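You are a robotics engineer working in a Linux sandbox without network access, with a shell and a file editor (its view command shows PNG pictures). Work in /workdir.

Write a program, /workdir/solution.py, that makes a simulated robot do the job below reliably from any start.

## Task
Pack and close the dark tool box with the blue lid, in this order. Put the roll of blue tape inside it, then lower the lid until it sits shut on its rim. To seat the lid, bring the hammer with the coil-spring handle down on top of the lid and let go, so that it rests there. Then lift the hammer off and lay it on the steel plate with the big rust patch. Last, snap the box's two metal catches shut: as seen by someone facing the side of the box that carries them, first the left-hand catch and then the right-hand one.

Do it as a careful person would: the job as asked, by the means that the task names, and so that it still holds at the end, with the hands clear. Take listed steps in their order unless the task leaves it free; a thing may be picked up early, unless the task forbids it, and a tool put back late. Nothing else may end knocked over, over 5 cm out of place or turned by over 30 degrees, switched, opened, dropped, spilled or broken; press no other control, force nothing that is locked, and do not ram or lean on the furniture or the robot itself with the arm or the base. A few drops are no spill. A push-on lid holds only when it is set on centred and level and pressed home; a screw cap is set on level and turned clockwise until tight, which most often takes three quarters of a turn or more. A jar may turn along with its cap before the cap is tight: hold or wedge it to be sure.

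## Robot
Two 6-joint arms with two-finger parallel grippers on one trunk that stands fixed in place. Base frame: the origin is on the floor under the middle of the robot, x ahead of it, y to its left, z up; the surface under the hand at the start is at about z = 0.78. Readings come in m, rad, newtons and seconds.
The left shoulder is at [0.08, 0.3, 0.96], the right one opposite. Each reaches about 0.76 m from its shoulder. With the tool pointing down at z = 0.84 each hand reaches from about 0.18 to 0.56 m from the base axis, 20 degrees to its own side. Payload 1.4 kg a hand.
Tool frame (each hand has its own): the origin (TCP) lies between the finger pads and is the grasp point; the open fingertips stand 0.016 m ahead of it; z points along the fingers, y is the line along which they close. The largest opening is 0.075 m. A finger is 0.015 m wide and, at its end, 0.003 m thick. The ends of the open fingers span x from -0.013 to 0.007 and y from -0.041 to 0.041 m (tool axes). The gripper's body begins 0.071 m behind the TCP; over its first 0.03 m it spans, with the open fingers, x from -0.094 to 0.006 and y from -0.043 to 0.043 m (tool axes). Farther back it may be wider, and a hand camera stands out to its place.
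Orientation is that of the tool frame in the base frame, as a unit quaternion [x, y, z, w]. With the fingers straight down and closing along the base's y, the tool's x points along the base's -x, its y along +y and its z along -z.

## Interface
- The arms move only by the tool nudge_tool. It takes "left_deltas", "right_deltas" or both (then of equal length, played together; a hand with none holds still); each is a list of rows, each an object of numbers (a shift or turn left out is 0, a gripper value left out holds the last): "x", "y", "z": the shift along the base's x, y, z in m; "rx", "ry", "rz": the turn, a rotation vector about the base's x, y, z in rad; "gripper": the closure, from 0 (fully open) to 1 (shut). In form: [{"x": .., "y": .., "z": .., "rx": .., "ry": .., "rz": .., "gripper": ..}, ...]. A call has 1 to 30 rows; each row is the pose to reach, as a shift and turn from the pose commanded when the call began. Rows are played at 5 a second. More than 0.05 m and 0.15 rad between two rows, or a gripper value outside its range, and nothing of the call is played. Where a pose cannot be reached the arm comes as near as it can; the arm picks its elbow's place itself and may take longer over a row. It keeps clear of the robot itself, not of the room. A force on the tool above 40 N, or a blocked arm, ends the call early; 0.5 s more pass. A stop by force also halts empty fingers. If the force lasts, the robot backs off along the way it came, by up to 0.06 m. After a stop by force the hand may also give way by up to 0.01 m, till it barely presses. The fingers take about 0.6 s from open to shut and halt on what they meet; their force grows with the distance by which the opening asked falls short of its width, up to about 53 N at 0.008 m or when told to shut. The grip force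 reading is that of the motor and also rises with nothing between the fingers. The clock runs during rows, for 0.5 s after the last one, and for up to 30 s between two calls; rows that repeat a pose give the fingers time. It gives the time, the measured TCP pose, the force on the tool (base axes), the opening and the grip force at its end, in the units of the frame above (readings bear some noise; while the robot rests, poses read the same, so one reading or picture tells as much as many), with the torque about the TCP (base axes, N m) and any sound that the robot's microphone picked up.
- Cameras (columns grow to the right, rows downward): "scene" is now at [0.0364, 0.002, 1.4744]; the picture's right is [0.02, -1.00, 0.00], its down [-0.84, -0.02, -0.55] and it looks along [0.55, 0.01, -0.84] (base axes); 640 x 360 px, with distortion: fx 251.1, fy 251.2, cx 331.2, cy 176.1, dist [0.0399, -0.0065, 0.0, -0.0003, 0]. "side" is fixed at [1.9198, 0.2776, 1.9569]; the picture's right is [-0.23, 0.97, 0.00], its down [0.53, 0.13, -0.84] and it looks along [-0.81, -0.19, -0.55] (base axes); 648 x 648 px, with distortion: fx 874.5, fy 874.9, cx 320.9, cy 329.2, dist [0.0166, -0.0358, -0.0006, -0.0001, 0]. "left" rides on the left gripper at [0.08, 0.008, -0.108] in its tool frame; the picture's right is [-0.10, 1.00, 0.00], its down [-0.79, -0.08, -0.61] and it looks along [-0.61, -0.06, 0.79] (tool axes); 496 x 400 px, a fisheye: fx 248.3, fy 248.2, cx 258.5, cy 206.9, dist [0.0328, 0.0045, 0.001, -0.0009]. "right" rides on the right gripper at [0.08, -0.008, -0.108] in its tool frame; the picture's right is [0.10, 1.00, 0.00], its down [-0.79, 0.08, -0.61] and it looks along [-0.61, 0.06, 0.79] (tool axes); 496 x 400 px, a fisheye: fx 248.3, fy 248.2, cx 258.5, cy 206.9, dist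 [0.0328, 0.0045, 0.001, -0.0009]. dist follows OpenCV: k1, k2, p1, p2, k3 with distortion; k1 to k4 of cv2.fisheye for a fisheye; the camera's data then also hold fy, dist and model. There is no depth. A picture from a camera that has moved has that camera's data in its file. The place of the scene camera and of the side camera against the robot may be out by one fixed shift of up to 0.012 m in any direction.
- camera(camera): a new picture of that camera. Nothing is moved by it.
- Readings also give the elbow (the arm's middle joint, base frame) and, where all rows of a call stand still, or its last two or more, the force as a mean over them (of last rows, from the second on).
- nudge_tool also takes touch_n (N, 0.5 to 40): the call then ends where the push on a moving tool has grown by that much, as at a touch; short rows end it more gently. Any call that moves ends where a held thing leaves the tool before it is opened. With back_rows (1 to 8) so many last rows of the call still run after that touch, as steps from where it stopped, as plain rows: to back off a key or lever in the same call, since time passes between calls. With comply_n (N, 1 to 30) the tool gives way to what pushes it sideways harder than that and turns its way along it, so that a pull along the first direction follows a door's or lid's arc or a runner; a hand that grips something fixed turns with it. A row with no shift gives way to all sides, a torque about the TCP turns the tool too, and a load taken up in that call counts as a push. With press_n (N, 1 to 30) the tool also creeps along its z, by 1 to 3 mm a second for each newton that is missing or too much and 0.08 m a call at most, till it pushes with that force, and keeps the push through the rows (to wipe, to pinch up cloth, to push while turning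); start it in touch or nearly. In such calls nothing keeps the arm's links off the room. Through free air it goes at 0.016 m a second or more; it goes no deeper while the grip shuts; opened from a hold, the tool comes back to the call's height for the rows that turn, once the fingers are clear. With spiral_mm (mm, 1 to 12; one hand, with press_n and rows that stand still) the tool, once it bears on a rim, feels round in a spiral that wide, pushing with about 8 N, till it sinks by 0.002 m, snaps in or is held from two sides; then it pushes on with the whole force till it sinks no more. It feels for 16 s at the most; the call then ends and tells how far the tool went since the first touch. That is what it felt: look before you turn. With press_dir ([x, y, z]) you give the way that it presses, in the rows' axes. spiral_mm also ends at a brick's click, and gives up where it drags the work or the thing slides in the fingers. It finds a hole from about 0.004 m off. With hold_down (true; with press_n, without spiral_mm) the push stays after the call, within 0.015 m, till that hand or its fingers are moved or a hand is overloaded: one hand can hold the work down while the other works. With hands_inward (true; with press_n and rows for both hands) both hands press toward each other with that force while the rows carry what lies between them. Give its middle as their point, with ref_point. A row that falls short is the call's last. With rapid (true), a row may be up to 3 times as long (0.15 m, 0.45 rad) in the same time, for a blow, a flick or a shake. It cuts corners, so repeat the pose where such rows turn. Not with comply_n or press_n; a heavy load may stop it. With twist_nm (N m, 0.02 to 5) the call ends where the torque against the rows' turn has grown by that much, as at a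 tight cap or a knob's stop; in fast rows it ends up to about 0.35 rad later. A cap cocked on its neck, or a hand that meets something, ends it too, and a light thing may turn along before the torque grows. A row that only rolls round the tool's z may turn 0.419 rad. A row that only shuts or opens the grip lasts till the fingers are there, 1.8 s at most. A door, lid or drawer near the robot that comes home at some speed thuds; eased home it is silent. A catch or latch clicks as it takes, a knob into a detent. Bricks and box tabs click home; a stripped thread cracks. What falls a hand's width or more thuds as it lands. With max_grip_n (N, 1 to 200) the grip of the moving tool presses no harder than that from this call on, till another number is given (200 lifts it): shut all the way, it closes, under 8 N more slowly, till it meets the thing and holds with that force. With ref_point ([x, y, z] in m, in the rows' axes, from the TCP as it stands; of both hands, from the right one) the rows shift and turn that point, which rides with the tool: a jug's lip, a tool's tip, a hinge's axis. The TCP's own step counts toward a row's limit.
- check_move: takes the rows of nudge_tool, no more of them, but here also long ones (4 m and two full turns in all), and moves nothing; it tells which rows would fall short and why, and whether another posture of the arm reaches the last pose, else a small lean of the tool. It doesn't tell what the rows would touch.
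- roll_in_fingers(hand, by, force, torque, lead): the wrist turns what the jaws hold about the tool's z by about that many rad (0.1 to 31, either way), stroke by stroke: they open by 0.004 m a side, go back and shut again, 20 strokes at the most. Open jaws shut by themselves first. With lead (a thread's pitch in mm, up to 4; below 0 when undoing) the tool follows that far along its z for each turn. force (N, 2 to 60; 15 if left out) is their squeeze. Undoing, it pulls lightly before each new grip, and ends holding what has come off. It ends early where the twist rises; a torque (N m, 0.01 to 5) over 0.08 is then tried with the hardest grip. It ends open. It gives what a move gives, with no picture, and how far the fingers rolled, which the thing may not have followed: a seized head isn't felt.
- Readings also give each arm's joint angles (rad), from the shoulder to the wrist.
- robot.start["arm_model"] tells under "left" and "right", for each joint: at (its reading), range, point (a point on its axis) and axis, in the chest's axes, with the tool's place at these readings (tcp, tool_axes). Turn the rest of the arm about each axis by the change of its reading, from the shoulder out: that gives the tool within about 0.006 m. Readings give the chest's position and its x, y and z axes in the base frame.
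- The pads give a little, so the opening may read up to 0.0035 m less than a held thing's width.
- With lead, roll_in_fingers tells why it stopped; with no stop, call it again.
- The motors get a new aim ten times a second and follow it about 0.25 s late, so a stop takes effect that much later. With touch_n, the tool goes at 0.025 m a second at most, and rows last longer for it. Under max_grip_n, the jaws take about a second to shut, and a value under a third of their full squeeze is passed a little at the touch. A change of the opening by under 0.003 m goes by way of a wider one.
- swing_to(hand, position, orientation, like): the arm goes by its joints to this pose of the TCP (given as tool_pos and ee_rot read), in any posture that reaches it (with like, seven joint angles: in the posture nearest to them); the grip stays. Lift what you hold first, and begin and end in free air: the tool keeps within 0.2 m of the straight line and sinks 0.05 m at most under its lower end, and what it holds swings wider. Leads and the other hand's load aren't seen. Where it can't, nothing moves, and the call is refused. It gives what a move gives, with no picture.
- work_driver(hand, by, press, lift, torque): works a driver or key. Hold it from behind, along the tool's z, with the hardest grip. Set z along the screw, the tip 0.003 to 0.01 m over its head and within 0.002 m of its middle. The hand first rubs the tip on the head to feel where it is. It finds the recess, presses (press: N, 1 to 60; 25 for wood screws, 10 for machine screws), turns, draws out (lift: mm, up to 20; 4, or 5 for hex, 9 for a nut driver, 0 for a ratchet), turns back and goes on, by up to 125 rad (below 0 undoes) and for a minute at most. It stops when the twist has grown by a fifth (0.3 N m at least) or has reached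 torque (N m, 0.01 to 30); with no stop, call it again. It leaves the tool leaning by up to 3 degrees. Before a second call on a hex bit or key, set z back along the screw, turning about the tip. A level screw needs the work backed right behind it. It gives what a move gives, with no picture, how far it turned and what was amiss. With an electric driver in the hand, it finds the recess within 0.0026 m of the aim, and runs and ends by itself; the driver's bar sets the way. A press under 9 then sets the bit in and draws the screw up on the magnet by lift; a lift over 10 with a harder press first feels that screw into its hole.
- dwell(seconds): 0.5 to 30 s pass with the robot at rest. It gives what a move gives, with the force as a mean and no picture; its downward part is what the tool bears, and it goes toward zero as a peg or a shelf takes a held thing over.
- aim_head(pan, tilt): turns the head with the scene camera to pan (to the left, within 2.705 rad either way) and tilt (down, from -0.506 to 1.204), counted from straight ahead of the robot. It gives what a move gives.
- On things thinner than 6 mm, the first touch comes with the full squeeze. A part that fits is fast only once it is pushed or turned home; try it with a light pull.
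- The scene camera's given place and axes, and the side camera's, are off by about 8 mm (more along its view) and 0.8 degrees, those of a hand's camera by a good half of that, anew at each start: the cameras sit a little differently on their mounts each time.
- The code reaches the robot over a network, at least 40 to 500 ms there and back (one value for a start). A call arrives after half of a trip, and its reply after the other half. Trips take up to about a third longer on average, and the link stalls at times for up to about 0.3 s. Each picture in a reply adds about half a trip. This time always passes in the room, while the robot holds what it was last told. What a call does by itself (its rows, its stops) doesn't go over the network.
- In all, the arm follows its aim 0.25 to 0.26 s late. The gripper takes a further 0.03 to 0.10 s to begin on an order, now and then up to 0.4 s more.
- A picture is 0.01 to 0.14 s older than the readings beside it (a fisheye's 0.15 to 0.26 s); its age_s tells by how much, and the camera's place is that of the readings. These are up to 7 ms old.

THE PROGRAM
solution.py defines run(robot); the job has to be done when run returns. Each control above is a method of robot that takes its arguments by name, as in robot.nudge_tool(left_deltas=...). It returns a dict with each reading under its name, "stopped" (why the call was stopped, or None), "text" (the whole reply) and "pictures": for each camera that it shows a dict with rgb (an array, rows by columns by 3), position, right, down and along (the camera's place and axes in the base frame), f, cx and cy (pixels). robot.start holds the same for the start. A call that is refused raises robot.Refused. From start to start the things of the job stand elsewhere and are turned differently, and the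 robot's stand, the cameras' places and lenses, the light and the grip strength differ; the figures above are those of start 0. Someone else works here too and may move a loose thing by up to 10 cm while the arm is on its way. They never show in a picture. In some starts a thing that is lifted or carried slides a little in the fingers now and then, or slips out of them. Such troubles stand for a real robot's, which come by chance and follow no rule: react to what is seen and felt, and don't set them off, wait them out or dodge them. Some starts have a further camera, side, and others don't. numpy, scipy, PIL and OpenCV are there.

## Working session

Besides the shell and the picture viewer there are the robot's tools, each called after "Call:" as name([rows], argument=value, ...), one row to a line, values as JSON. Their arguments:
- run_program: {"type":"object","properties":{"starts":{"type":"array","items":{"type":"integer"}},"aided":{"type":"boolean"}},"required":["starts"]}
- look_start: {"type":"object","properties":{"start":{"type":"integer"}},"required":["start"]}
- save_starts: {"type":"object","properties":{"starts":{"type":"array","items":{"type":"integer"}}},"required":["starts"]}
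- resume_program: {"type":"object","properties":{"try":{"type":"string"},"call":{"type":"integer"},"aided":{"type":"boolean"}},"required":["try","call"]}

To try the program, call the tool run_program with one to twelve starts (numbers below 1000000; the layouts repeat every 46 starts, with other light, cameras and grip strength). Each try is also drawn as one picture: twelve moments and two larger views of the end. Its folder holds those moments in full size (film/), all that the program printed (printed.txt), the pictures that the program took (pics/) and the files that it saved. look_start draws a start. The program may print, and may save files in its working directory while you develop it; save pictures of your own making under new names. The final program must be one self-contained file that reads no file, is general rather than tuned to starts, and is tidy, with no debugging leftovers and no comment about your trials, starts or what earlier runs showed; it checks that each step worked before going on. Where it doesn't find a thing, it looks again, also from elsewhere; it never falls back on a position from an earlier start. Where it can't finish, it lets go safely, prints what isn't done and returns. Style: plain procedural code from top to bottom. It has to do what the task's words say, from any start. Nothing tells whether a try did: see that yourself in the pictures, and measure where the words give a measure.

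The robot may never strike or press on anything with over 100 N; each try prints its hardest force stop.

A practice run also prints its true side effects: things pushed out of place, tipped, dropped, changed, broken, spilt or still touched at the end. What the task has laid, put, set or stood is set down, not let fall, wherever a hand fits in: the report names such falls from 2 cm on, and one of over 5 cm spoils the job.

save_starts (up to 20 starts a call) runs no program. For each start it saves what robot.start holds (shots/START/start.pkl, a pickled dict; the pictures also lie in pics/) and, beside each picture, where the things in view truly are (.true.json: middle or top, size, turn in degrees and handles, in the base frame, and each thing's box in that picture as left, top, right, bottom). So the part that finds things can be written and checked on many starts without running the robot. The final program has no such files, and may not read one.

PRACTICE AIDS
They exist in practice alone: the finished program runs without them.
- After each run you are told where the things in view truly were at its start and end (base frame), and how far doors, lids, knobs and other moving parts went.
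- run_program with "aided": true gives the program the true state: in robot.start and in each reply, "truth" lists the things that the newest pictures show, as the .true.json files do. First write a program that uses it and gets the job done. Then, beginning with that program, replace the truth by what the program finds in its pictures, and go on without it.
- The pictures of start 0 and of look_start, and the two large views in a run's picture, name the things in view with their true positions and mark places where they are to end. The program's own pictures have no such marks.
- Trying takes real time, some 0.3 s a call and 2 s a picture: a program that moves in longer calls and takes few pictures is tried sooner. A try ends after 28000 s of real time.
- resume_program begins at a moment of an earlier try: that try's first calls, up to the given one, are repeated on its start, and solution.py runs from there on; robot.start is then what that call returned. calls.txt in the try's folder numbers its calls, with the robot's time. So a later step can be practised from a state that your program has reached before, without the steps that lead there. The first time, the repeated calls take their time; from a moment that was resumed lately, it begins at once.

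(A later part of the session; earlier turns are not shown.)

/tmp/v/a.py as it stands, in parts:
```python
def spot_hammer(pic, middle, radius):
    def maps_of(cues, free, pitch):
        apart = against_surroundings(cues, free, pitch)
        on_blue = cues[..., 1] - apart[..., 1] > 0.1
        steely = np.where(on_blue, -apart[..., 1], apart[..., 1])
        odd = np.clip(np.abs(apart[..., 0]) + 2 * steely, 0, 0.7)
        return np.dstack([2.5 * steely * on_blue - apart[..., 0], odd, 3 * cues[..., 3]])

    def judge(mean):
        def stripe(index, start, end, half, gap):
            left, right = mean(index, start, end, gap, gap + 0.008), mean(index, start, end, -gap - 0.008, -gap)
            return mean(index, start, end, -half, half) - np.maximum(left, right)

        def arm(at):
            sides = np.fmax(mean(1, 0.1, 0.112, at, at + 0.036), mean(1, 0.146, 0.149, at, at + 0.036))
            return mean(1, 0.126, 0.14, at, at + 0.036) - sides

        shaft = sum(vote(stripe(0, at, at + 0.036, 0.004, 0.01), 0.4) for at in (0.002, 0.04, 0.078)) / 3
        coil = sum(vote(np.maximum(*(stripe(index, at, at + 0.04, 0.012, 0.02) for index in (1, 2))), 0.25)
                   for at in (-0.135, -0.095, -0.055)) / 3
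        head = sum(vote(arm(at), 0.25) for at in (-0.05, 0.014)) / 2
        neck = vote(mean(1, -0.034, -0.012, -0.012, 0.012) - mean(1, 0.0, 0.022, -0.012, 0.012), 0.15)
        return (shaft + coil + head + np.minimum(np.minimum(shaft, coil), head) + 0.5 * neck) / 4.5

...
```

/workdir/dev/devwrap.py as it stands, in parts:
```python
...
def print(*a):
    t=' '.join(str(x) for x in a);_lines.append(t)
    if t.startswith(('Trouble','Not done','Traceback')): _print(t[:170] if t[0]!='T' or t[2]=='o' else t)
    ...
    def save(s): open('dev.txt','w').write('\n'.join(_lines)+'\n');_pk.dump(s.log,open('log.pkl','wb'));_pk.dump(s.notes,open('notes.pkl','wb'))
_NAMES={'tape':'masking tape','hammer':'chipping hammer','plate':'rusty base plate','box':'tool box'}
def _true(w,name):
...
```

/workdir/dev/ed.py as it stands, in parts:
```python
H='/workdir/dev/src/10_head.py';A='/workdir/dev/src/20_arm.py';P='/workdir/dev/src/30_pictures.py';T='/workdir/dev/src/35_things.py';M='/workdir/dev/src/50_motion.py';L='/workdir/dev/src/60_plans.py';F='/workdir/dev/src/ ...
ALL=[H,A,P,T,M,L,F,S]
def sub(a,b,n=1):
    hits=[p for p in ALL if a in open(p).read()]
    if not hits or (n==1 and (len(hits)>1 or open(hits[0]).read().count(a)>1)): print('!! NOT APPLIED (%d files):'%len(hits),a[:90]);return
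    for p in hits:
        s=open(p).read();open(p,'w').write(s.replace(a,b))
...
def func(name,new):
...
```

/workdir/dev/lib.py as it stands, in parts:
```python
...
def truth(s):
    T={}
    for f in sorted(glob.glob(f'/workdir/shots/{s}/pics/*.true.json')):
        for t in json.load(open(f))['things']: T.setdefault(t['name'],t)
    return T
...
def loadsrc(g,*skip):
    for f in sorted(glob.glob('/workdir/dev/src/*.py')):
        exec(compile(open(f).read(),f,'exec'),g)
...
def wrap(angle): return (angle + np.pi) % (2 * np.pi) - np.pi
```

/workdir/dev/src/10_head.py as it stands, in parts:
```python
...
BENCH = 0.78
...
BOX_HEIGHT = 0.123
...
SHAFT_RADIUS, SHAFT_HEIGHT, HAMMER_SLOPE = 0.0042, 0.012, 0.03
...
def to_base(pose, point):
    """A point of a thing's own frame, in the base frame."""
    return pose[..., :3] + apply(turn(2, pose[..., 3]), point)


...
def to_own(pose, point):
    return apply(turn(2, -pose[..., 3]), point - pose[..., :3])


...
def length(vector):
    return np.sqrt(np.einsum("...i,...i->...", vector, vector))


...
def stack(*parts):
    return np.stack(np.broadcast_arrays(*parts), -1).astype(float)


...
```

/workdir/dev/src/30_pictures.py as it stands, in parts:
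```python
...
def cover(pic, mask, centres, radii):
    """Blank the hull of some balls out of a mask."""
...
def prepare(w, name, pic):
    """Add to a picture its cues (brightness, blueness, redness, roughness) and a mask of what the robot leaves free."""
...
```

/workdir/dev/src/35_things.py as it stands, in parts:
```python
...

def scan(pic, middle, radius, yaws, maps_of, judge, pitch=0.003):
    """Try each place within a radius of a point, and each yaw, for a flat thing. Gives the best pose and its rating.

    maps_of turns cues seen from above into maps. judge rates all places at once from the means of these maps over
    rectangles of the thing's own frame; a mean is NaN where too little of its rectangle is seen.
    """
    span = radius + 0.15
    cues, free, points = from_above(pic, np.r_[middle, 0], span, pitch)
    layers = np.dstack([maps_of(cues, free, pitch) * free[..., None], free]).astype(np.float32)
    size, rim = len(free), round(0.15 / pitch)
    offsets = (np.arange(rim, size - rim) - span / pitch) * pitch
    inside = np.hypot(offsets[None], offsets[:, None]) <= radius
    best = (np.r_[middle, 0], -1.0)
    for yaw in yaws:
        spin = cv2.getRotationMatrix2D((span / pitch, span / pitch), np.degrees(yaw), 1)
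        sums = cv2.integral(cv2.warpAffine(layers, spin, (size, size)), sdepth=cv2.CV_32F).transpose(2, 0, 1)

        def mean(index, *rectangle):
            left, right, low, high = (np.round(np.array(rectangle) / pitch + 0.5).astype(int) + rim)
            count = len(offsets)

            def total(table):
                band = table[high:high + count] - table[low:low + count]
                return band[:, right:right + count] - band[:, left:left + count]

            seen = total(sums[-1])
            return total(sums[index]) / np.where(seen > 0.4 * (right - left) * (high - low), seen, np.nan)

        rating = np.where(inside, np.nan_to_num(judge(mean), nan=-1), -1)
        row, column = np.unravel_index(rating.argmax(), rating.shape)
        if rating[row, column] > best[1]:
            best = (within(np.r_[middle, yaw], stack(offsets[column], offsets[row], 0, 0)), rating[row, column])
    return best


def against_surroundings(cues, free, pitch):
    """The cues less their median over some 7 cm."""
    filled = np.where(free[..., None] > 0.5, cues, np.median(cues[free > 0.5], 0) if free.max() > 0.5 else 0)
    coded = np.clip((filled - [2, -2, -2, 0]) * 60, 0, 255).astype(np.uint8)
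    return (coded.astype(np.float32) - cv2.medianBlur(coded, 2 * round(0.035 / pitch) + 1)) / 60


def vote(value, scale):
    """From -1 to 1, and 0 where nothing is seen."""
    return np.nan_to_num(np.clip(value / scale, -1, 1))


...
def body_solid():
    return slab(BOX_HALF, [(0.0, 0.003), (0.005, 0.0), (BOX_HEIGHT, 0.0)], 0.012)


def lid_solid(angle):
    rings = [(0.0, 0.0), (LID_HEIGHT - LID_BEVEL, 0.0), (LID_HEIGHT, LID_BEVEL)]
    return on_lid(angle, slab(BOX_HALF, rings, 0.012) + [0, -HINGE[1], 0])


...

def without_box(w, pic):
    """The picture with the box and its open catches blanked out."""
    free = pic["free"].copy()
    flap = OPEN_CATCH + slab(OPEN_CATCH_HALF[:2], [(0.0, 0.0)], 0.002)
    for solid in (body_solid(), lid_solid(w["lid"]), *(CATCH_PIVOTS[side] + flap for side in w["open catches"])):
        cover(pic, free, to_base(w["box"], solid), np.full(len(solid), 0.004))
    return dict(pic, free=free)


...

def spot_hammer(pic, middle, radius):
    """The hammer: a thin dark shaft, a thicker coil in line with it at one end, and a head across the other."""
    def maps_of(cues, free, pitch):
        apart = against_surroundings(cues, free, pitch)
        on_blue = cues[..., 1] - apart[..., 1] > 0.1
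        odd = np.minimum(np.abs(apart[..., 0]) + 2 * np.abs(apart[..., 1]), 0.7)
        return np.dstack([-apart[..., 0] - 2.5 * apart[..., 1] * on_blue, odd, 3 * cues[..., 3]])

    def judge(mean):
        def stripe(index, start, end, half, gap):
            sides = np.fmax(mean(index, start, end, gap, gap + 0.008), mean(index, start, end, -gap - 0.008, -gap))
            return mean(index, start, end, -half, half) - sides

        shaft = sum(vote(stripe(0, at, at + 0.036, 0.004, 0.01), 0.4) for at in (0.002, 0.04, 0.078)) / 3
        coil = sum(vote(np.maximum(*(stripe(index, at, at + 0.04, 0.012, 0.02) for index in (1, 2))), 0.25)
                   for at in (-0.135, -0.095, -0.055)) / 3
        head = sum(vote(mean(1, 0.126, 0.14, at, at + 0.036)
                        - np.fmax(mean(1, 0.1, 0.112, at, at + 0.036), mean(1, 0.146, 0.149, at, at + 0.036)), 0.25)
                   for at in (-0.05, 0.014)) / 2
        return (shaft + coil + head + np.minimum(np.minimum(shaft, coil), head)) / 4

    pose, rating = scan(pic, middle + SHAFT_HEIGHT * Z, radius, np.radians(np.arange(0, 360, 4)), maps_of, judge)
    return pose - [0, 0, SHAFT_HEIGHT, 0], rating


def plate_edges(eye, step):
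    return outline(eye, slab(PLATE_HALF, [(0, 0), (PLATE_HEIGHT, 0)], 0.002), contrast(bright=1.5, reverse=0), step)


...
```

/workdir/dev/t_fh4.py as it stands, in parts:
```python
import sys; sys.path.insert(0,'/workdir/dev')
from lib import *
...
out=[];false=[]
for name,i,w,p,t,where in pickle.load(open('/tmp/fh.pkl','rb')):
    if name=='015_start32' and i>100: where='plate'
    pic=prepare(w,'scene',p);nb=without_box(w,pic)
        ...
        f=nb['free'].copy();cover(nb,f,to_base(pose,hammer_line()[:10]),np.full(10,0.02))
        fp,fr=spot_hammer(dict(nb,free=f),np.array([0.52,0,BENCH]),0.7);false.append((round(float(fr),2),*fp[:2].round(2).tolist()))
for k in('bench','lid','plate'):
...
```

```bash
cd /workdir; python - <<'E'
a=open('/tmp/v/a.py').read()
d=a.replace("head = sum(vote(arm(at), 0.25) for at in (-0.05, 0.014)) / 2","one, other = arm(-0.05), arm(0.014)\n        head = (vote(np.where(np.isnan(one), other, one), 0.25) + vote(np.where(np.isnan(other), one, other), 0.25)) / 2")
open('/tmp/v/d.py','w').write(d)
c=d.replace("odd = np.clip(np.abs(apart[..., 0]) + 2 * steely, 0, 0.7)","odd = np.minimum(np.abs(apart[..., 0]) + 2 * np.abs(steely), 0.7)")
open('/tmp/v/c.py','w').write(c)
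import sys; sys.path.insert(0,'/workdir/dev')
from lib import *
for n in('chipping hammer','masking tape','rusty base plate'):
    p=np.array([truth(s)[n]['centre'][:2] for s in range(46) if n in truth(s)]);print(n,p.min(0),p.max(0),np.hypot(p[:,0]-.3,p[:,1]).max())
E
sed -i 's/np.array(\[0.52,0,BENCH\]),0.7)/np.array([0.3,0,BENCH]),0.66)/' dev/t_fh4.py
export OMP_NUM_THREADS=1 OPENBLAS_NUM_THREADS=1; time (python dev/t_fh4.py c 20 > /tmp/a.txt & python dev/t_fh4.py d 20 > /tmp/b.txt; wait); cat /tmp/a.txt /tmp/b.txt
```

```text
chipping hammer [0.394 0.097] [0.652 0.37 ] 0.45642633578705777
masking tape [ 0.249 -0.102] [0.551 0.25 ] 0.2859545418418809
rusty base plate [ 0.275 -0.553] [ 0.648 -0.232] 0.5545178085508166
c bench along [-12.  -9.   6.  28.  35.] yaw 178.0 rating [0.64 0.72 0.74 0.75 0.76 0.83 0.84 0.85 0.9 ] median 1.00
c lid along [-25. -12.   9.  18.  21.] yaw 5.0 rating [0.67 0.71 0.74 0.78 0.78 0.84 0.85 0.86 0.86] median 0.92
c plate along [-48. -45.   9.  18.  18.] yaw 7.0 rating [0.62 0.64 0.67 0.68 0.7  0.71 0.74 0.75 0.77] median 0.83
  false [(0.84, 0.32, 0.61), (0.7, 0.61, 0.48), (0.67, 0.22, 0.56), (0.66, 0.62, 0.53), (0.66, 0.29, 0.53), (0.65, 0.66, 0.52)]
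d bench along [-12. -10.   6.  28.  35.] yaw 178.0 rating [0.62 0.71 0.71 0.73 0.77 0.83 0.83 0.85 0.91] median 1.00
d lid along [-22. -12.   7.  15.  18.] yaw 5.0 rating [0.68 0.73 0.82 0.85 0.85 0.86 0.87 0.9  0.91] median 0.97
d plate along [-42. -39.   6.  18.  21.] yaw 7.0 rating [0.59 0.61 0.64 0.69 0.7  0.72 0.73 0.73 0.73] median 0.81
  false [(0.85, 0.32, 0.61), (0.84, 0.62, 0.52), (0.74, 0.28, 0.42), (0.65, 0.22, 0.56), (0.64, 0.83, 0.28), (0.63, 0.23, 0.56)]
real	3m12.271s
user	6m7.663s
sys	0m1.965s
```

```bash
cd /workdir; cat > dev/t_fh5.py <<'E'
import sys; sys.path.insert(0,'/workdir/dev')
from lib import *
cv2.setNumThreads(1)
loadsrc(globals());part=int(sys.argv[1])
src=open('/workdir/dev/src/35_things.py').read();s=src[src.index('def scan'):src.index('def against')]
s=s[:s.index('        rating = np.where(inside')].replace('def scan','def scan2').replace('best = (np.r_[middle, 0], -1.0)','best={}')+'''
        pts=to_base(np.r_[middle,yaw],stack(offsets[None],offsets[:,None],0));near=length(pts[...,:2]-TRUE[:2])<0.07
        if abs(wrap(yaw-TRUE[3]))>0.3: near=near&False
        for k,r in judge(mean).items():
            r=np.where(inside,np.nan_to_num(r,nan=-1),-1)
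            for kind,rr in(('T',np.where(near,r,-1)),('F',np.where(near,-1,r))):
                j=np.unravel_index(rr.argmax(),rr.shape)
                if rr[j]>best.get((k,kind),(0,-1))[1]: best[k,kind]=(np.r_[pts[j],yaw],float(rr[j]))
    return best
'''
exec(s)
def maps_of(cues, free, pitch):
    apart = against_surroundings(cues, free, pitch)
    on_blue = cues[..., 1] - apart[..., 1] > 0.1
    steely = np.where(on_blue, -apart[..., 1], apart[..., 1])
    return np.dstack([2.5 * steely * on_blue - apart[..., 0], np.minimum(np.abs(apart[..., 0]) + 2 * np.abs(steely), 0.7), 3 * cues[..., 3], steely])
def judge(mean):
    def stripe(index, start, end, half, gap):
        l,r=mean(index, start, end, gap, gap + 0.008), mean(index, start, end, -gap - 0.008, -gap);m=mean(index, start, end, -half, half)
        return np.array([m-np.fmax(l,r),m-np.maximum(l,r)])
    def arm(at): return mean(1, 0.126, 0.14, at, at + 0.036) - np.fmax(mean(1, 0.1, 0.112, at, at + 0.036), mean(1, 0.146, 0.149, at, at + 0.036))
    shaft = sum(vote(stripe(0, at, at + 0.036, 0.004, 0.01), 0.4) for at in (0.002, 0.04, 0.078)) / 3
    coil = sum(vote(np.maximum(*(stripe(index, at, at + 0.04, 0.012, 0.02) for index in (1, 2))), 0.25) for at in (-0.135, -0.095, -0.055)) / 3
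    a,b=arm(-0.05),arm(0.014);h0=(vote(a,.25)+vote(b,.25))/2;h1=h0*np.where(np.isnan(a+b),1.5,1)
    neck = vote(mean(1, -0.034, -0.012, -0.012, 0.012) - mean(1, 0.0, 0.022, -0.012, 0.012), 0.15)
    grey = vote(stripe(3,-0.13,-0.02,0.009,0.02)[0],0.06)
    def f(sh,co,h): return sh+co+h+np.minimum(np.minimum(sh,co),h)
    return {'orig':f(shaft[0],coil[0],h0)/4,'both':f(shaft[1],coil[1],h0)/4,'both+neck':(f(shaft[1],coil[1],h0)+.5*neck)/4.5,'both+neck+h':(f(shaft[1],coil[1],h1)+.5*neck)/4.5,
      'both+grey':(f(shaft[1],coil[1],h0)+grey)/5,'both+neck+grey':(f(shaft[1],coil[1],h0)+.5*neck+grey)/5.5,'both+neck+grey+h':(f(shaft[1],coil[1],h1)+.5*neck+grey)/5.5}
out=[]
cases=[c for c in pickle.load(open('/tmp/fh.pkl','rb')) if c[-1]=='bench' and not(c[0]=='015_start32' and c[1]>100)]
for name,i,w,p,t,where in cases[part::2]:
    TRUE=t
    if sys.argv[2]=='noblank': w={**w,'open catches':[]}
    nb=without_box(w,prepare(w,'scene',p))
    out.append((name,i,t,scan2(nb,w['box'][:3]+SHAFT_HEIGHT*Z,0.44,np.radians(np.arange(0,360,4)),maps_of,judge),length(t[:2]-w['box'][:2])))
pickle.dump(out,open('/tmp/fh5_%s_%d.pkl'%(sys.argv[2],part),'wb'))
E
cat > dev/t_fh6.py <<'E'
import sys; sys.path.insert(0,'/workdir/dev')
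from lib import *
loadsrc(globals());np.set_printoptions(precision=2,suppress=True,linewidth=200)
for mode in sys.argv[1:]:
  o=sum((pickle.load(open('/tmp/fh5_%s_%d.pkl'%(mode,k),'rb')) for k in(0,1)),[]);print(mode,len(o),'max dist %.2f'%max(x[4] for x in o))
  for k in [k for k,kind in o[0][3] if kind=='T'] or sorted({k for k,_ in o[0][3]}):
    T=np.array([x[3][k,'T'][1] for x in o]);F=np.array([x[3][k,'F'][1] for x in o]);al=np.array([to_own(x[2],x[3][k,'T'][0][:3])[0] for x in o])*1000
    print('%-17s'%k,'T',np.sort(T)[:6],'F',np.sort(F)[-4:],'margin',np.sort(T-F)[:6],'along',np.sort(np.abs(al))[-4:].round())
E
export OMP_NUM_THREADS=1 OPENBLAS_NUM_THREADS=1; time (for m in blank noblank; do python dev/t_fh5.py 0 $m & python dev/t_fh5.py 1 $m; wait; done); python dev/t_fh6.py blank noblank
```

```text
blank 56 max dist 0.44
orig              T [0.63 0.65 0.69 0.7  0.71 0.72] F [0.67 0.71 0.72 0.72] margin [0.03 0.1  0.12 0.13 0.14 0.14] along [29. 30. 32. 32.]
both              T [0.63 0.65 0.67 0.68 0.69 0.71] F [0.66 0.71 0.72 0.72] margin [0.03 0.12 0.12 0.13 0.13 0.13] along [29. 32. 32. 33.]
both+neck         T [0.6  0.61 0.62 0.63 0.69 0.72] F [0.63 0.64 0.65 0.74] margin [0.08 0.09 0.1  0.12 0.13 0.17] along [25. 29. 32. 33.]
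both+neck+h       T [0.69 0.7  0.71 0.71 0.76 0.77] F [0.63 0.65 0.7  0.85] margin [0.06 0.07 0.18 0.18 0.18 0.19] along [25. 29. 32. 33.]
both+grey         T [0.7  0.71 0.71 0.74 0.75 0.76] F [0.61 0.62 0.64 0.64] margin [0.18 0.18 0.19 0.21 0.21 0.22] along [32. 33. 33. 35.]
both+neck+grey    T [0.66 0.66 0.67 0.7  0.72 0.74] F [0.62 0.62 0.62 0.66] margin [0.15 0.16 0.18 0.18 0.19 0.21] along [24. 25. 28. 33.]
both+neck+grey+h  T [0.71 0.73 0.74 0.76 0.79 0.81] F [0.63 0.64 0.66 0.66] margin [0.19 0.22 0.24 0.24 0.25 0.25] along [25. 33. 33. 35.]
noblank 56 max dist 0.44
orig              T [0.67 0.71 0.72 0.72 0.73 0.76] F [0.72 0.73 0.75 0.78] margin [0.06 0.11 0.13 0.14 0.14 0.17] along [33. 35. 36. 36.]
both              T [0.67 0.71 0.72 0.72 0.73 0.76] F [0.72 0.73 0.75 0.78] margin [0.11 0.13 0.14 0.14 0.16 0.19] along [33. 35. 36. 36.]
both+neck         T [0.68 0.68 0.71 0.72 0.72 0.72] F [0.63 0.64 0.7  0.77] margin [0.14 0.18 0.18 0.19 0.2  0.2 ] along [30. 33. 35. 36.]
both+neck+h       T [0.68 0.68 0.71 0.72 0.72 0.72] F [0.63 0.64 0.7  0.77] margin [0.14 0.18 0.18 0.19 0.2  0.2 ] along [30. 33. 35. 36.]
both+grey         T [0.74 0.76 0.77 0.78 0.79 0.8 ] F [0.62 0.64 0.65 0.65] margin [0.19 0.23 0.25 0.26 0.27 0.28] along [33. 33. 35. 36.]
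both+neck+grey    T [0.73 0.74 0.76 0.77 0.77 0.77] F [0.62 0.63 0.63 0.66] margin [0.17 0.22 0.23 0.24 0.25 0.26] along [30. 33. 35. 36.]
both+neck+grey+h  T [0.73 0.74 0.76 0.77 0.77 0.77] F [0.63 0.64 0.66 0.66] margin [0.17 0.18 0.22 0.24 0.25 0.26] along [30. 33. 35. 36.]
real	5m31.052s
user	10m31.463s
sys	0m8.442s
```

```bash
cd /workdir; cat > /tmp/e.py <<'E'
exec(open('/workdir/dev/ed.py').read())
func('without_box','''
def without_box(w, pic):
    """The picture with the box blanked out."""
    free = pic["free"].copy()
    for solid in (body_solid(), lid_solid(w["lid"])):
        cover(pic, free, to_base(w["box"], solid), np.full(len(solid), 0.004))
    return dict(pic, free=free)
''')
sub('a thin dark shaft, a thicker coil in line with it at one end, and a head across the other.','a thin dark shaft, a thicker grey coil in line with it at one end, and a head across the other.')
sub('''        odd = np.minimum(np.abs(apart[..., 0]) + 2 * np.abs(apart[..., 1]), 0.7)
        return np.dstack([-apart[..., 0] - 2.5 * apart[..., 1] * on_blue, odd, 3 * cues[..., 3]])''',
'''        greyer = np.where(on_blue, -apart[..., 1], apart[..., 1])
        odd = np.minimum(np.abs(apart[..., 0]) + 2 * np.abs(greyer), 0.7)
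        return np.dstack([2.5 * greyer * on_blue - apart[..., 0], odd, 3 * cues[..., 3], greyer])''')
sub('''            sides = np.fmax(mean(index, start, end, gap, gap + 0.008), mean(index, start, end, -gap - 0.008, -gap))''',
'''            sides = np.maximum(mean(index, start, end, gap, gap + 0.008), mean(index, start, end, -gap - 0.008, -gap))''')
sub('''        return (shaft + coil + head + np.minimum(np.minimum(shaft, coil), head)) / 4''',
'''        grey = vote(stripe(3, -0.13, -0.02, 0.009, 0.02), 0.06)
        return (shaft + coil + head + grey + np.minimum(np.minimum(shaft, coil), head)) / 5''')
E
python /tmp/e.py; sed -i 's/np.array(\[0.3,0,BENCH\]),0.66)/np.array([0.52,0,BENCH]),0.7)/' dev/t_fh4.py; python - <<'E'
s=open('/workdir/dev/src/35_things.py').read();s=s[s.index('def spot_hammer'):s.index('def plate_edges')]
open('/tmp/v/f.py','w').write(s.replace('sides = np.maximum(','sides = np.fmax('))
E
export OMP_NUM_THREADS=1 OPENBLAS_NUM_THREADS=1; time (python dev/t_fh4.py src 40 > /tmp/a.txt & python dev/t_fh4.py f 40 > /tmp/b.txt; wait); cat /tmp/a.txt /tmp/b.txt
```

```text
src bench along [-12.  -9.   6.  32.  35.] yaw 5.0 rating [0.73 0.76 0.77 0.77 0.79 0.81 0.82 0.82 0.83] median 1.00
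src lid along [-25. -11.   9.  26.  46.] yaw 178.0 rating [0.48 0.49 0.49 0.52 0.54 0.57 0.57 0.58 0.58] median 0.66
src plate along [-48. -45.   6.  18.  18.] yaw 7.0 rating [0.67 0.71 0.71 0.73 0.75 0.75 0.76 0.8  0.81] median 0.88
  false [(0.7, 0.49, -0.5), (0.7, 0.49, -0.51), (0.69, 0.73, 0.55), (0.68, 0.75, 0.6), (0.68, 0.71, 0.54), (0.68, 0.67, 0.53)]
f bench along [-12.  -9.   6.  32.  35.] yaw 5.0 rating [0.73 0.76 0.77 0.77 0.79 0.81 0.82 0.82 0.83] median 1.00
f lid along [-25. -11.   9.  26.  46.] yaw 178.0 rating [0.48 0.49 0.49 0.52 0.54 0.57 0.57 0.58 0.58] median 0.66
f plate along [-48. -45.   6.  18.  18.] yaw 7.0 rating [0.67 0.71 0.71 0.75 0.75 0.76 0.8  0.81 0.81] median 0.91
  false [(0.7, 0.49, -0.5), (0.7, 0.49, -0.51), (0.7, 0.24, 0.57), (0.69, 0.73, 0.55), (0.68, 0.75, 0.6), (0.68, 0.71, 0.54)]
real	7m26.497s
user	14m10.524s
sys	0m4.163s
```

```bash
cd /workdir; cat > /tmp/e.py <<'E'
exec(open('/workdir/dev/ed.py').read())
func('spot_hammer','''
def spot_hammer(pic, middle, radius):
    """The hammer: a thin dark shaft, a thicker coil in line with it at one end, and a head across the other.

    On the bench the coil's steel is bluer than what lies round it, as a wooden handle isn't.
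    """
    on_bench = middle[2] < BENCH + BOX_HEIGHT

    def maps_of(cues, free, pitch):
        brighter, bluer, _, _ = against_surroundings(cues, free, pitch).transpose(2, 0, 1)
        on_blue = cues[..., 1] - bluer > 0.1
        odd = np.minimum(np.abs(brighter) + 2 * np.abs(bluer), 0.7)
        return np.dstack([-brighter - 2.5 * bluer * on_blue, odd, 3 * cues[..., 3], bluer])

    def judge(mean):
        def stripe(index, start, end, half, gap):
            sides = np.fmax(mean(index, start, end, gap, gap + 0.008), mean(index, start, end, -gap - 0.008, -gap))
            return mean(index, start, end, -half, half) - sides

        shaft = sum(vote(stripe(0, at, at + 0.036, 0.004, 0.01), 0.4) for at in (0.002, 0.04, 0.078)) / 3
        coil = sum(vote(np.maximum(*(stripe(index, at, at + 0.04, 0.012, 0.02) for index in (1, 2))), 0.25)
                   for at in (-0.135, -0.095, -0.055)) / 3
        head = sum(vote(mean(1, 0.126, 0.14, at, at + 0.036)
                        - np.fmax(mean(1, 0.1, 0.112, at, at + 0.036), mean(1, 0.146, 0.149, at, at + 0.036)), 0.25)
                   for at in (-0.05, 0.014)) / 2
        votes = [shaft, coil, head, np.minimum(np.minimum(shaft, coil), head)]
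        if on_bench:
            votes.append(vote(stripe(3, -0.13, -0.02, 0.009, 0.02), 0.06))
        return sum(votes) / len(votes)

    pose, rating = scan(pic, middle + SHAFT_HEIGHT * Z, radius, np.radians(np.arange(0, 360, 4)), maps_of, judge)
    return pose - [0, 0, SHAFT_HEIGHT, 0], rating
''')
E
python /tmp/e.py; export OMP_NUM_THREADS=1 OPENBLAS_NUM_THREADS=1; python dev/t_fh4.py src 1; sed -n '/^def find(/,/^def sight(/p' dev/src/70_finding.py
```

```text
src bench along [-12.  -9.   6.  32.  35.] yaw 5.0 rating [0.73 0.76 0.77 0.77 0.79 0.81 0.82 0.82 0.83] median 1.00
src lid along [-25. -12.   9.  18.  21.] yaw 5.0 rating [0.65 0.69 0.71 0.76 0.84 0.84 0.87 0.87 0.88] median 0.95
src plate along [-48. -45.   6.  18.  18.] yaw 7.0 rating [0.67 0.71 0.71 0.75 0.75 0.76 0.8  0.81 0.81] median 0.91
  false []
def find(w, name):
    """Find a loose thing, on the bench or in or on the box. Gives the picture that shows it.

    A doubtful find is taken only once other views have shown nothing better.
    """
    spot = {"tape": spot_tape, "hammer": spot_hammer, "plate": spot_plate}[name]
    finds = []
    for count, pic in enumerate(views(w)):
        finds.append((*spot(without_box(w, pic), np.array([0.52, 0, BENCH]), 0.7), pic))
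        if name != "plate":
            level = BOX_FLOOR if w["lid"] > 0 else BOX_HEIGHT + LID_HEIGHT
            finds.append((*spot(pic, w["box"][:3] + level * Z, 0.2), pic))
        if w[name] is not None:
            pose, rating = spot(pic, w[name][:3], 0.04)
            finds.append((pose, rating + 0.2, pic))
        pose, rating, pic = max(finds, key=lambda found: found[1])
        if rating > max(0.8 - 0.05 * count, 0.6):
            w[name] = pose
            return pic
    raise Unfinished("the %s can't be found" % name)


def sight(w, camera, name, shift=0.018, reach=0.035):
```

```bash
cd /workdir && ls && ls dev dev/src && wc -l dev/src/* && cat dev/build.sh && cat dev/devwrap.py
```

```text
__pycache__
dev
pics
runs
shots
solution.py
start0
dev:
build.sh
cheat.py
devwrap.py
ed.py
exp1.py
exp2.py
exp3.py
exp_common.py
lib.py
m0.png
m1.png
mont.py
moves.py
par.sh
pick.py
showlog.py
src
summ.py
t_all.py
t_arm.py
t_ask.py
t_box.py
t_c.py
t_c2.py
t_c3.py
t_cal.py
t_catch.py
t_clear.py
t_cmd.py
t_cue.py
t_cv.py
t_end.py
t_false.py
t_fh.py
t_fh0.py
t_fh2.py
t_fh3.py
t_fh4.py
t_fh5.py
t_fh6.py
t_find.py
t_flap.py
t_front.py
t_geo.py
t_h.py
t_ham.py
t_head.py
t_held.py
t_hid.py
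t_jump.py
t_lid.py
t_moved.py
t_moves.py
t_num.py
t_opt.py
t_p.py
t_p2.py
t_q.py
t_rect.py
t_rep.py
t_s.py
t_slide.py
t_slide2.py
t_sp.py
t_spare.py
t_strokes.py
t_t.py
t_v.py
t_why.py
viz.py
viz2.py
x_views.py

dev/src:
10_head.py
20_arm.py
30_pictures.py
35_things.py
50_motion.py
60_plans.py
70_finding.py
80_steps.py
  146 dev/src/10_head.py
  102 dev/src/20_arm.py
  175 dev/src/30_pictures.py
  261 dev/src/35_things.py
  199 dev/src/50_motion.py
  257 dev/src/60_plans.py
  100 dev/src/70_finding.py
  272 dev/src/80_steps.py
 1512 total
#!/bin/bash
# build.sh [extra files...]
cd /workdir; cat dev/src/*.py "$@" > solution.py; python3 -m py_compile solution.py


# ---------------------------------------------------------------- DEV
import pickle as _pk, time as _tm, traceback as _tb, copy as _cp
_CHEAT=False
def wrap(angle): return (angle + np.pi) % (2 * np.pi) - np.pi
_print=print;_lines=[]
def print(*a):
    t=' '.join(str(x) for x in a);_lines.append(t)
    if t.startswith(('Trouble','Not done','Traceback')): _print(t[:170] if t[0]!='T' or t[2]=='o' else t)
class _Rec:
    def __init__(s,robot): s.r=robot;s.start=robot.start;s.Refused=robot.Refused;s.log=[];s.notes=[];s.T={};s.add('start',{},robot.start);s.t=0
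    def add(s,n,k,r):
        for t in r.get('truth',[]): s.T[t['name']]=t
        r=dict(r);s.t=r.get('time',getattr(s,'t',0))
        if r.get('pictures'):
            r['pictures']={c:dict(p,rgb=None,png=cv2.imencode('.png',p['rgb'])[1]) for c,p in r['pictures'].items()}
        r.pop('arm_model',None)
        s.log.append((n,k,r))
    def __getattr__(s,n):
        def f(**k):
            r=getattr(s.r,n)(**k);s.add(n,k,r)
            extra={x:r[x] for x in r if x not in s.start and x not in ('taken','truth') and 'joints allow' not in x and 'mean force' not in x and 'the hardest at' not in str(r[x])}
            if r.get('stopped') or extra: print('   #%d'%(len(s.log)-1),(r.get('stopped') or '')[:90],*[str(v)[:110] for v in extra.values()])
            return r
        return f
    def save(s): open('dev.txt','w').write('\n'.join(_lines)+'\n');_pk.dump(s.log,open('log.pkl','wb'));_pk.dump(s.notes,open('notes.pkl','wb'))
_NAMES={'tape':'masking tape','hammer':'chipping hammer','plate':'rusty base plate','box':'tool box'}
def _true(w,name):
    T=w['robot'].T;t=T.get(_NAMES[name])
    if t is None: return None
    if name=='box': return np.array([*t['centre'][:2],BENCH,wrap(np.radians(t['yaw']+180))])
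    return np.array([*t['centre'][:2],BENCH+(BOX_HEIGHT+LID_HEIGHT if t['centre'][2]>0.94 else 0),0 if name=='tape' else np.radians(t['yaw'])])
def _err(w,name,pose):
    t=_true(w,name)
    if t is None or pose is None: return None
    e=pose-t;per=np.pi if name=='plate' else 2*np.pi;e[3]=0 if name=='tape' else (e[3]+per/2)%per-per/2
    return np.round(e*[1000,1000,1000,57.3]).astype(int)
def _at(w): return '#%d t%.0f'%(len(w['robot'].log)-1,w['robot'].t)
_scores=[]
def _spy(name):
    f=globals()[name]
    def g(*a,**k):
        r=f(*a,**k);_scores.append(round(float(r[1]),2));return r
    globals()[name]=g
for _n in ('fit_edges','spot_tape','spot_hammer','spot_plate'): _spy(_n)
def _state(w): return _cp.deepcopy({k:v for k,v in w.items() if k not in('robot','reading')})
_look=look
def look(w,name):
    p=_look(w,name);w['robot'].notes.append((len(w['robot'].log)-1,_doing[0],_state(w)));return p
_doing=['']
def _seeing(fn,name_of):
    f=globals()[fn]
    def g(w,*a,**k):
        name=name_of(a);_scores.clear();bad=None;r=None;_doing[0]=(fn,name,*a[:1])
        try: r=f(w,*a,**k)
        except Unfinished as e: bad=e
        pose=r if fn=='sight' else w[name];e=None if bad else _err(w,name,pose);_doing[0]=''
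        print('  ',_at(w),fn,*a,_scores,'FAILED' if bad else ('err %s'%e if e is not None else 'at %s'%pose),'lid %.2f'%w['lid'] if name=='box' else '')
        if _CHEAT and (bad or (e is not None and np.abs(e[:2]).max()>(35 if fn=="sight" else 45))) and _true(w,name) is not None:
            print('     (truth used)');w[name]=_true(w,name);return w[name] if fn=='sight' else look(w,'scene')
        if bad: raise bad
        return r
    globals()[fn]=g
_seeing('sight',lambda a:a[1]);_seeing('find',lambda a:a[0]);_seeing('find_box',lambda a:'box')
def _plan(fn):
    f=globals()[fn]
    def g(w,*a):
        t=_tm.process_time();r=f(w,*a)
        print('  ',fn,'%.0fs'%(_tm.process_time()-t),*(['%.2f'%r[0],r[1],'hold',r[2][0],r[2][1][:,2],'place',r[3]] if len(r)>2 else ['%.2f'%r[1],r[0]]));return r
    globals()[fn]=g
for _n in ('plan_relay','plan_tape','plan_seating','plan_laying','plan_lid','plan_push'): _plan(_n)
_press=press
_td=touch_down
def touch_down(w,hand,force,expected):
    a=tool_pose(w,hand)[0];n=len(w['robot'].log);r=_td(w,hand,force,expected);b=tool_pose(w,hand)[0]
    print('  ',_at(w),'touch',force,'calls',len(w['robot'].log)-n,'moved',np.round((b-a)*1000),'z %.4f'%b[2],'above %.0f'%((b[2]-expected)*1000));return r
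_grip=grip
def grip(w,hand,opening,*a):
    r=_grip(w,hand,opening,*a)
    if opening==0: print('  ',_at(w),'shut',hand,r)
    return r
_push=push
def push(w,stroke,choice):
    n=len(w['robot'].log)
    r=None
    try: r=_push(w,stroke,choice);return r
    finally: print('  ',_at(w),'push calls',len(w['robot'].log)-n,'heard',w['heard'],'end',r,'stroke y %.3f'%stroke[0][1])
_pp=plan_path
def plan_path(w,hand,start,goal):
    t=_tm.process_time();r=_pp(w,hand,start,goal);t=_tm.process_time()-t
    if t>2.5: print('  ',_at(w),'path %.1fs'%t)
    return r
_att=attempt
def attempt(w,aim,step):
    def s(w):
        try: step(w)
        except Exception as e:
            if not isinstance(e,(Unfinished,w['robot'].Refused)): print(_tb.format_exc())
            raise
    return _att(w,aim,s)
_run=run
def run(robot):
    np.set_printoptions(precision=3,suppress=True,linewidth=160)
    rec=_Rec(robot)
    try: _run(rec)
    except Exception: print(_tb.format_exc())
    finally: rec.save()
```

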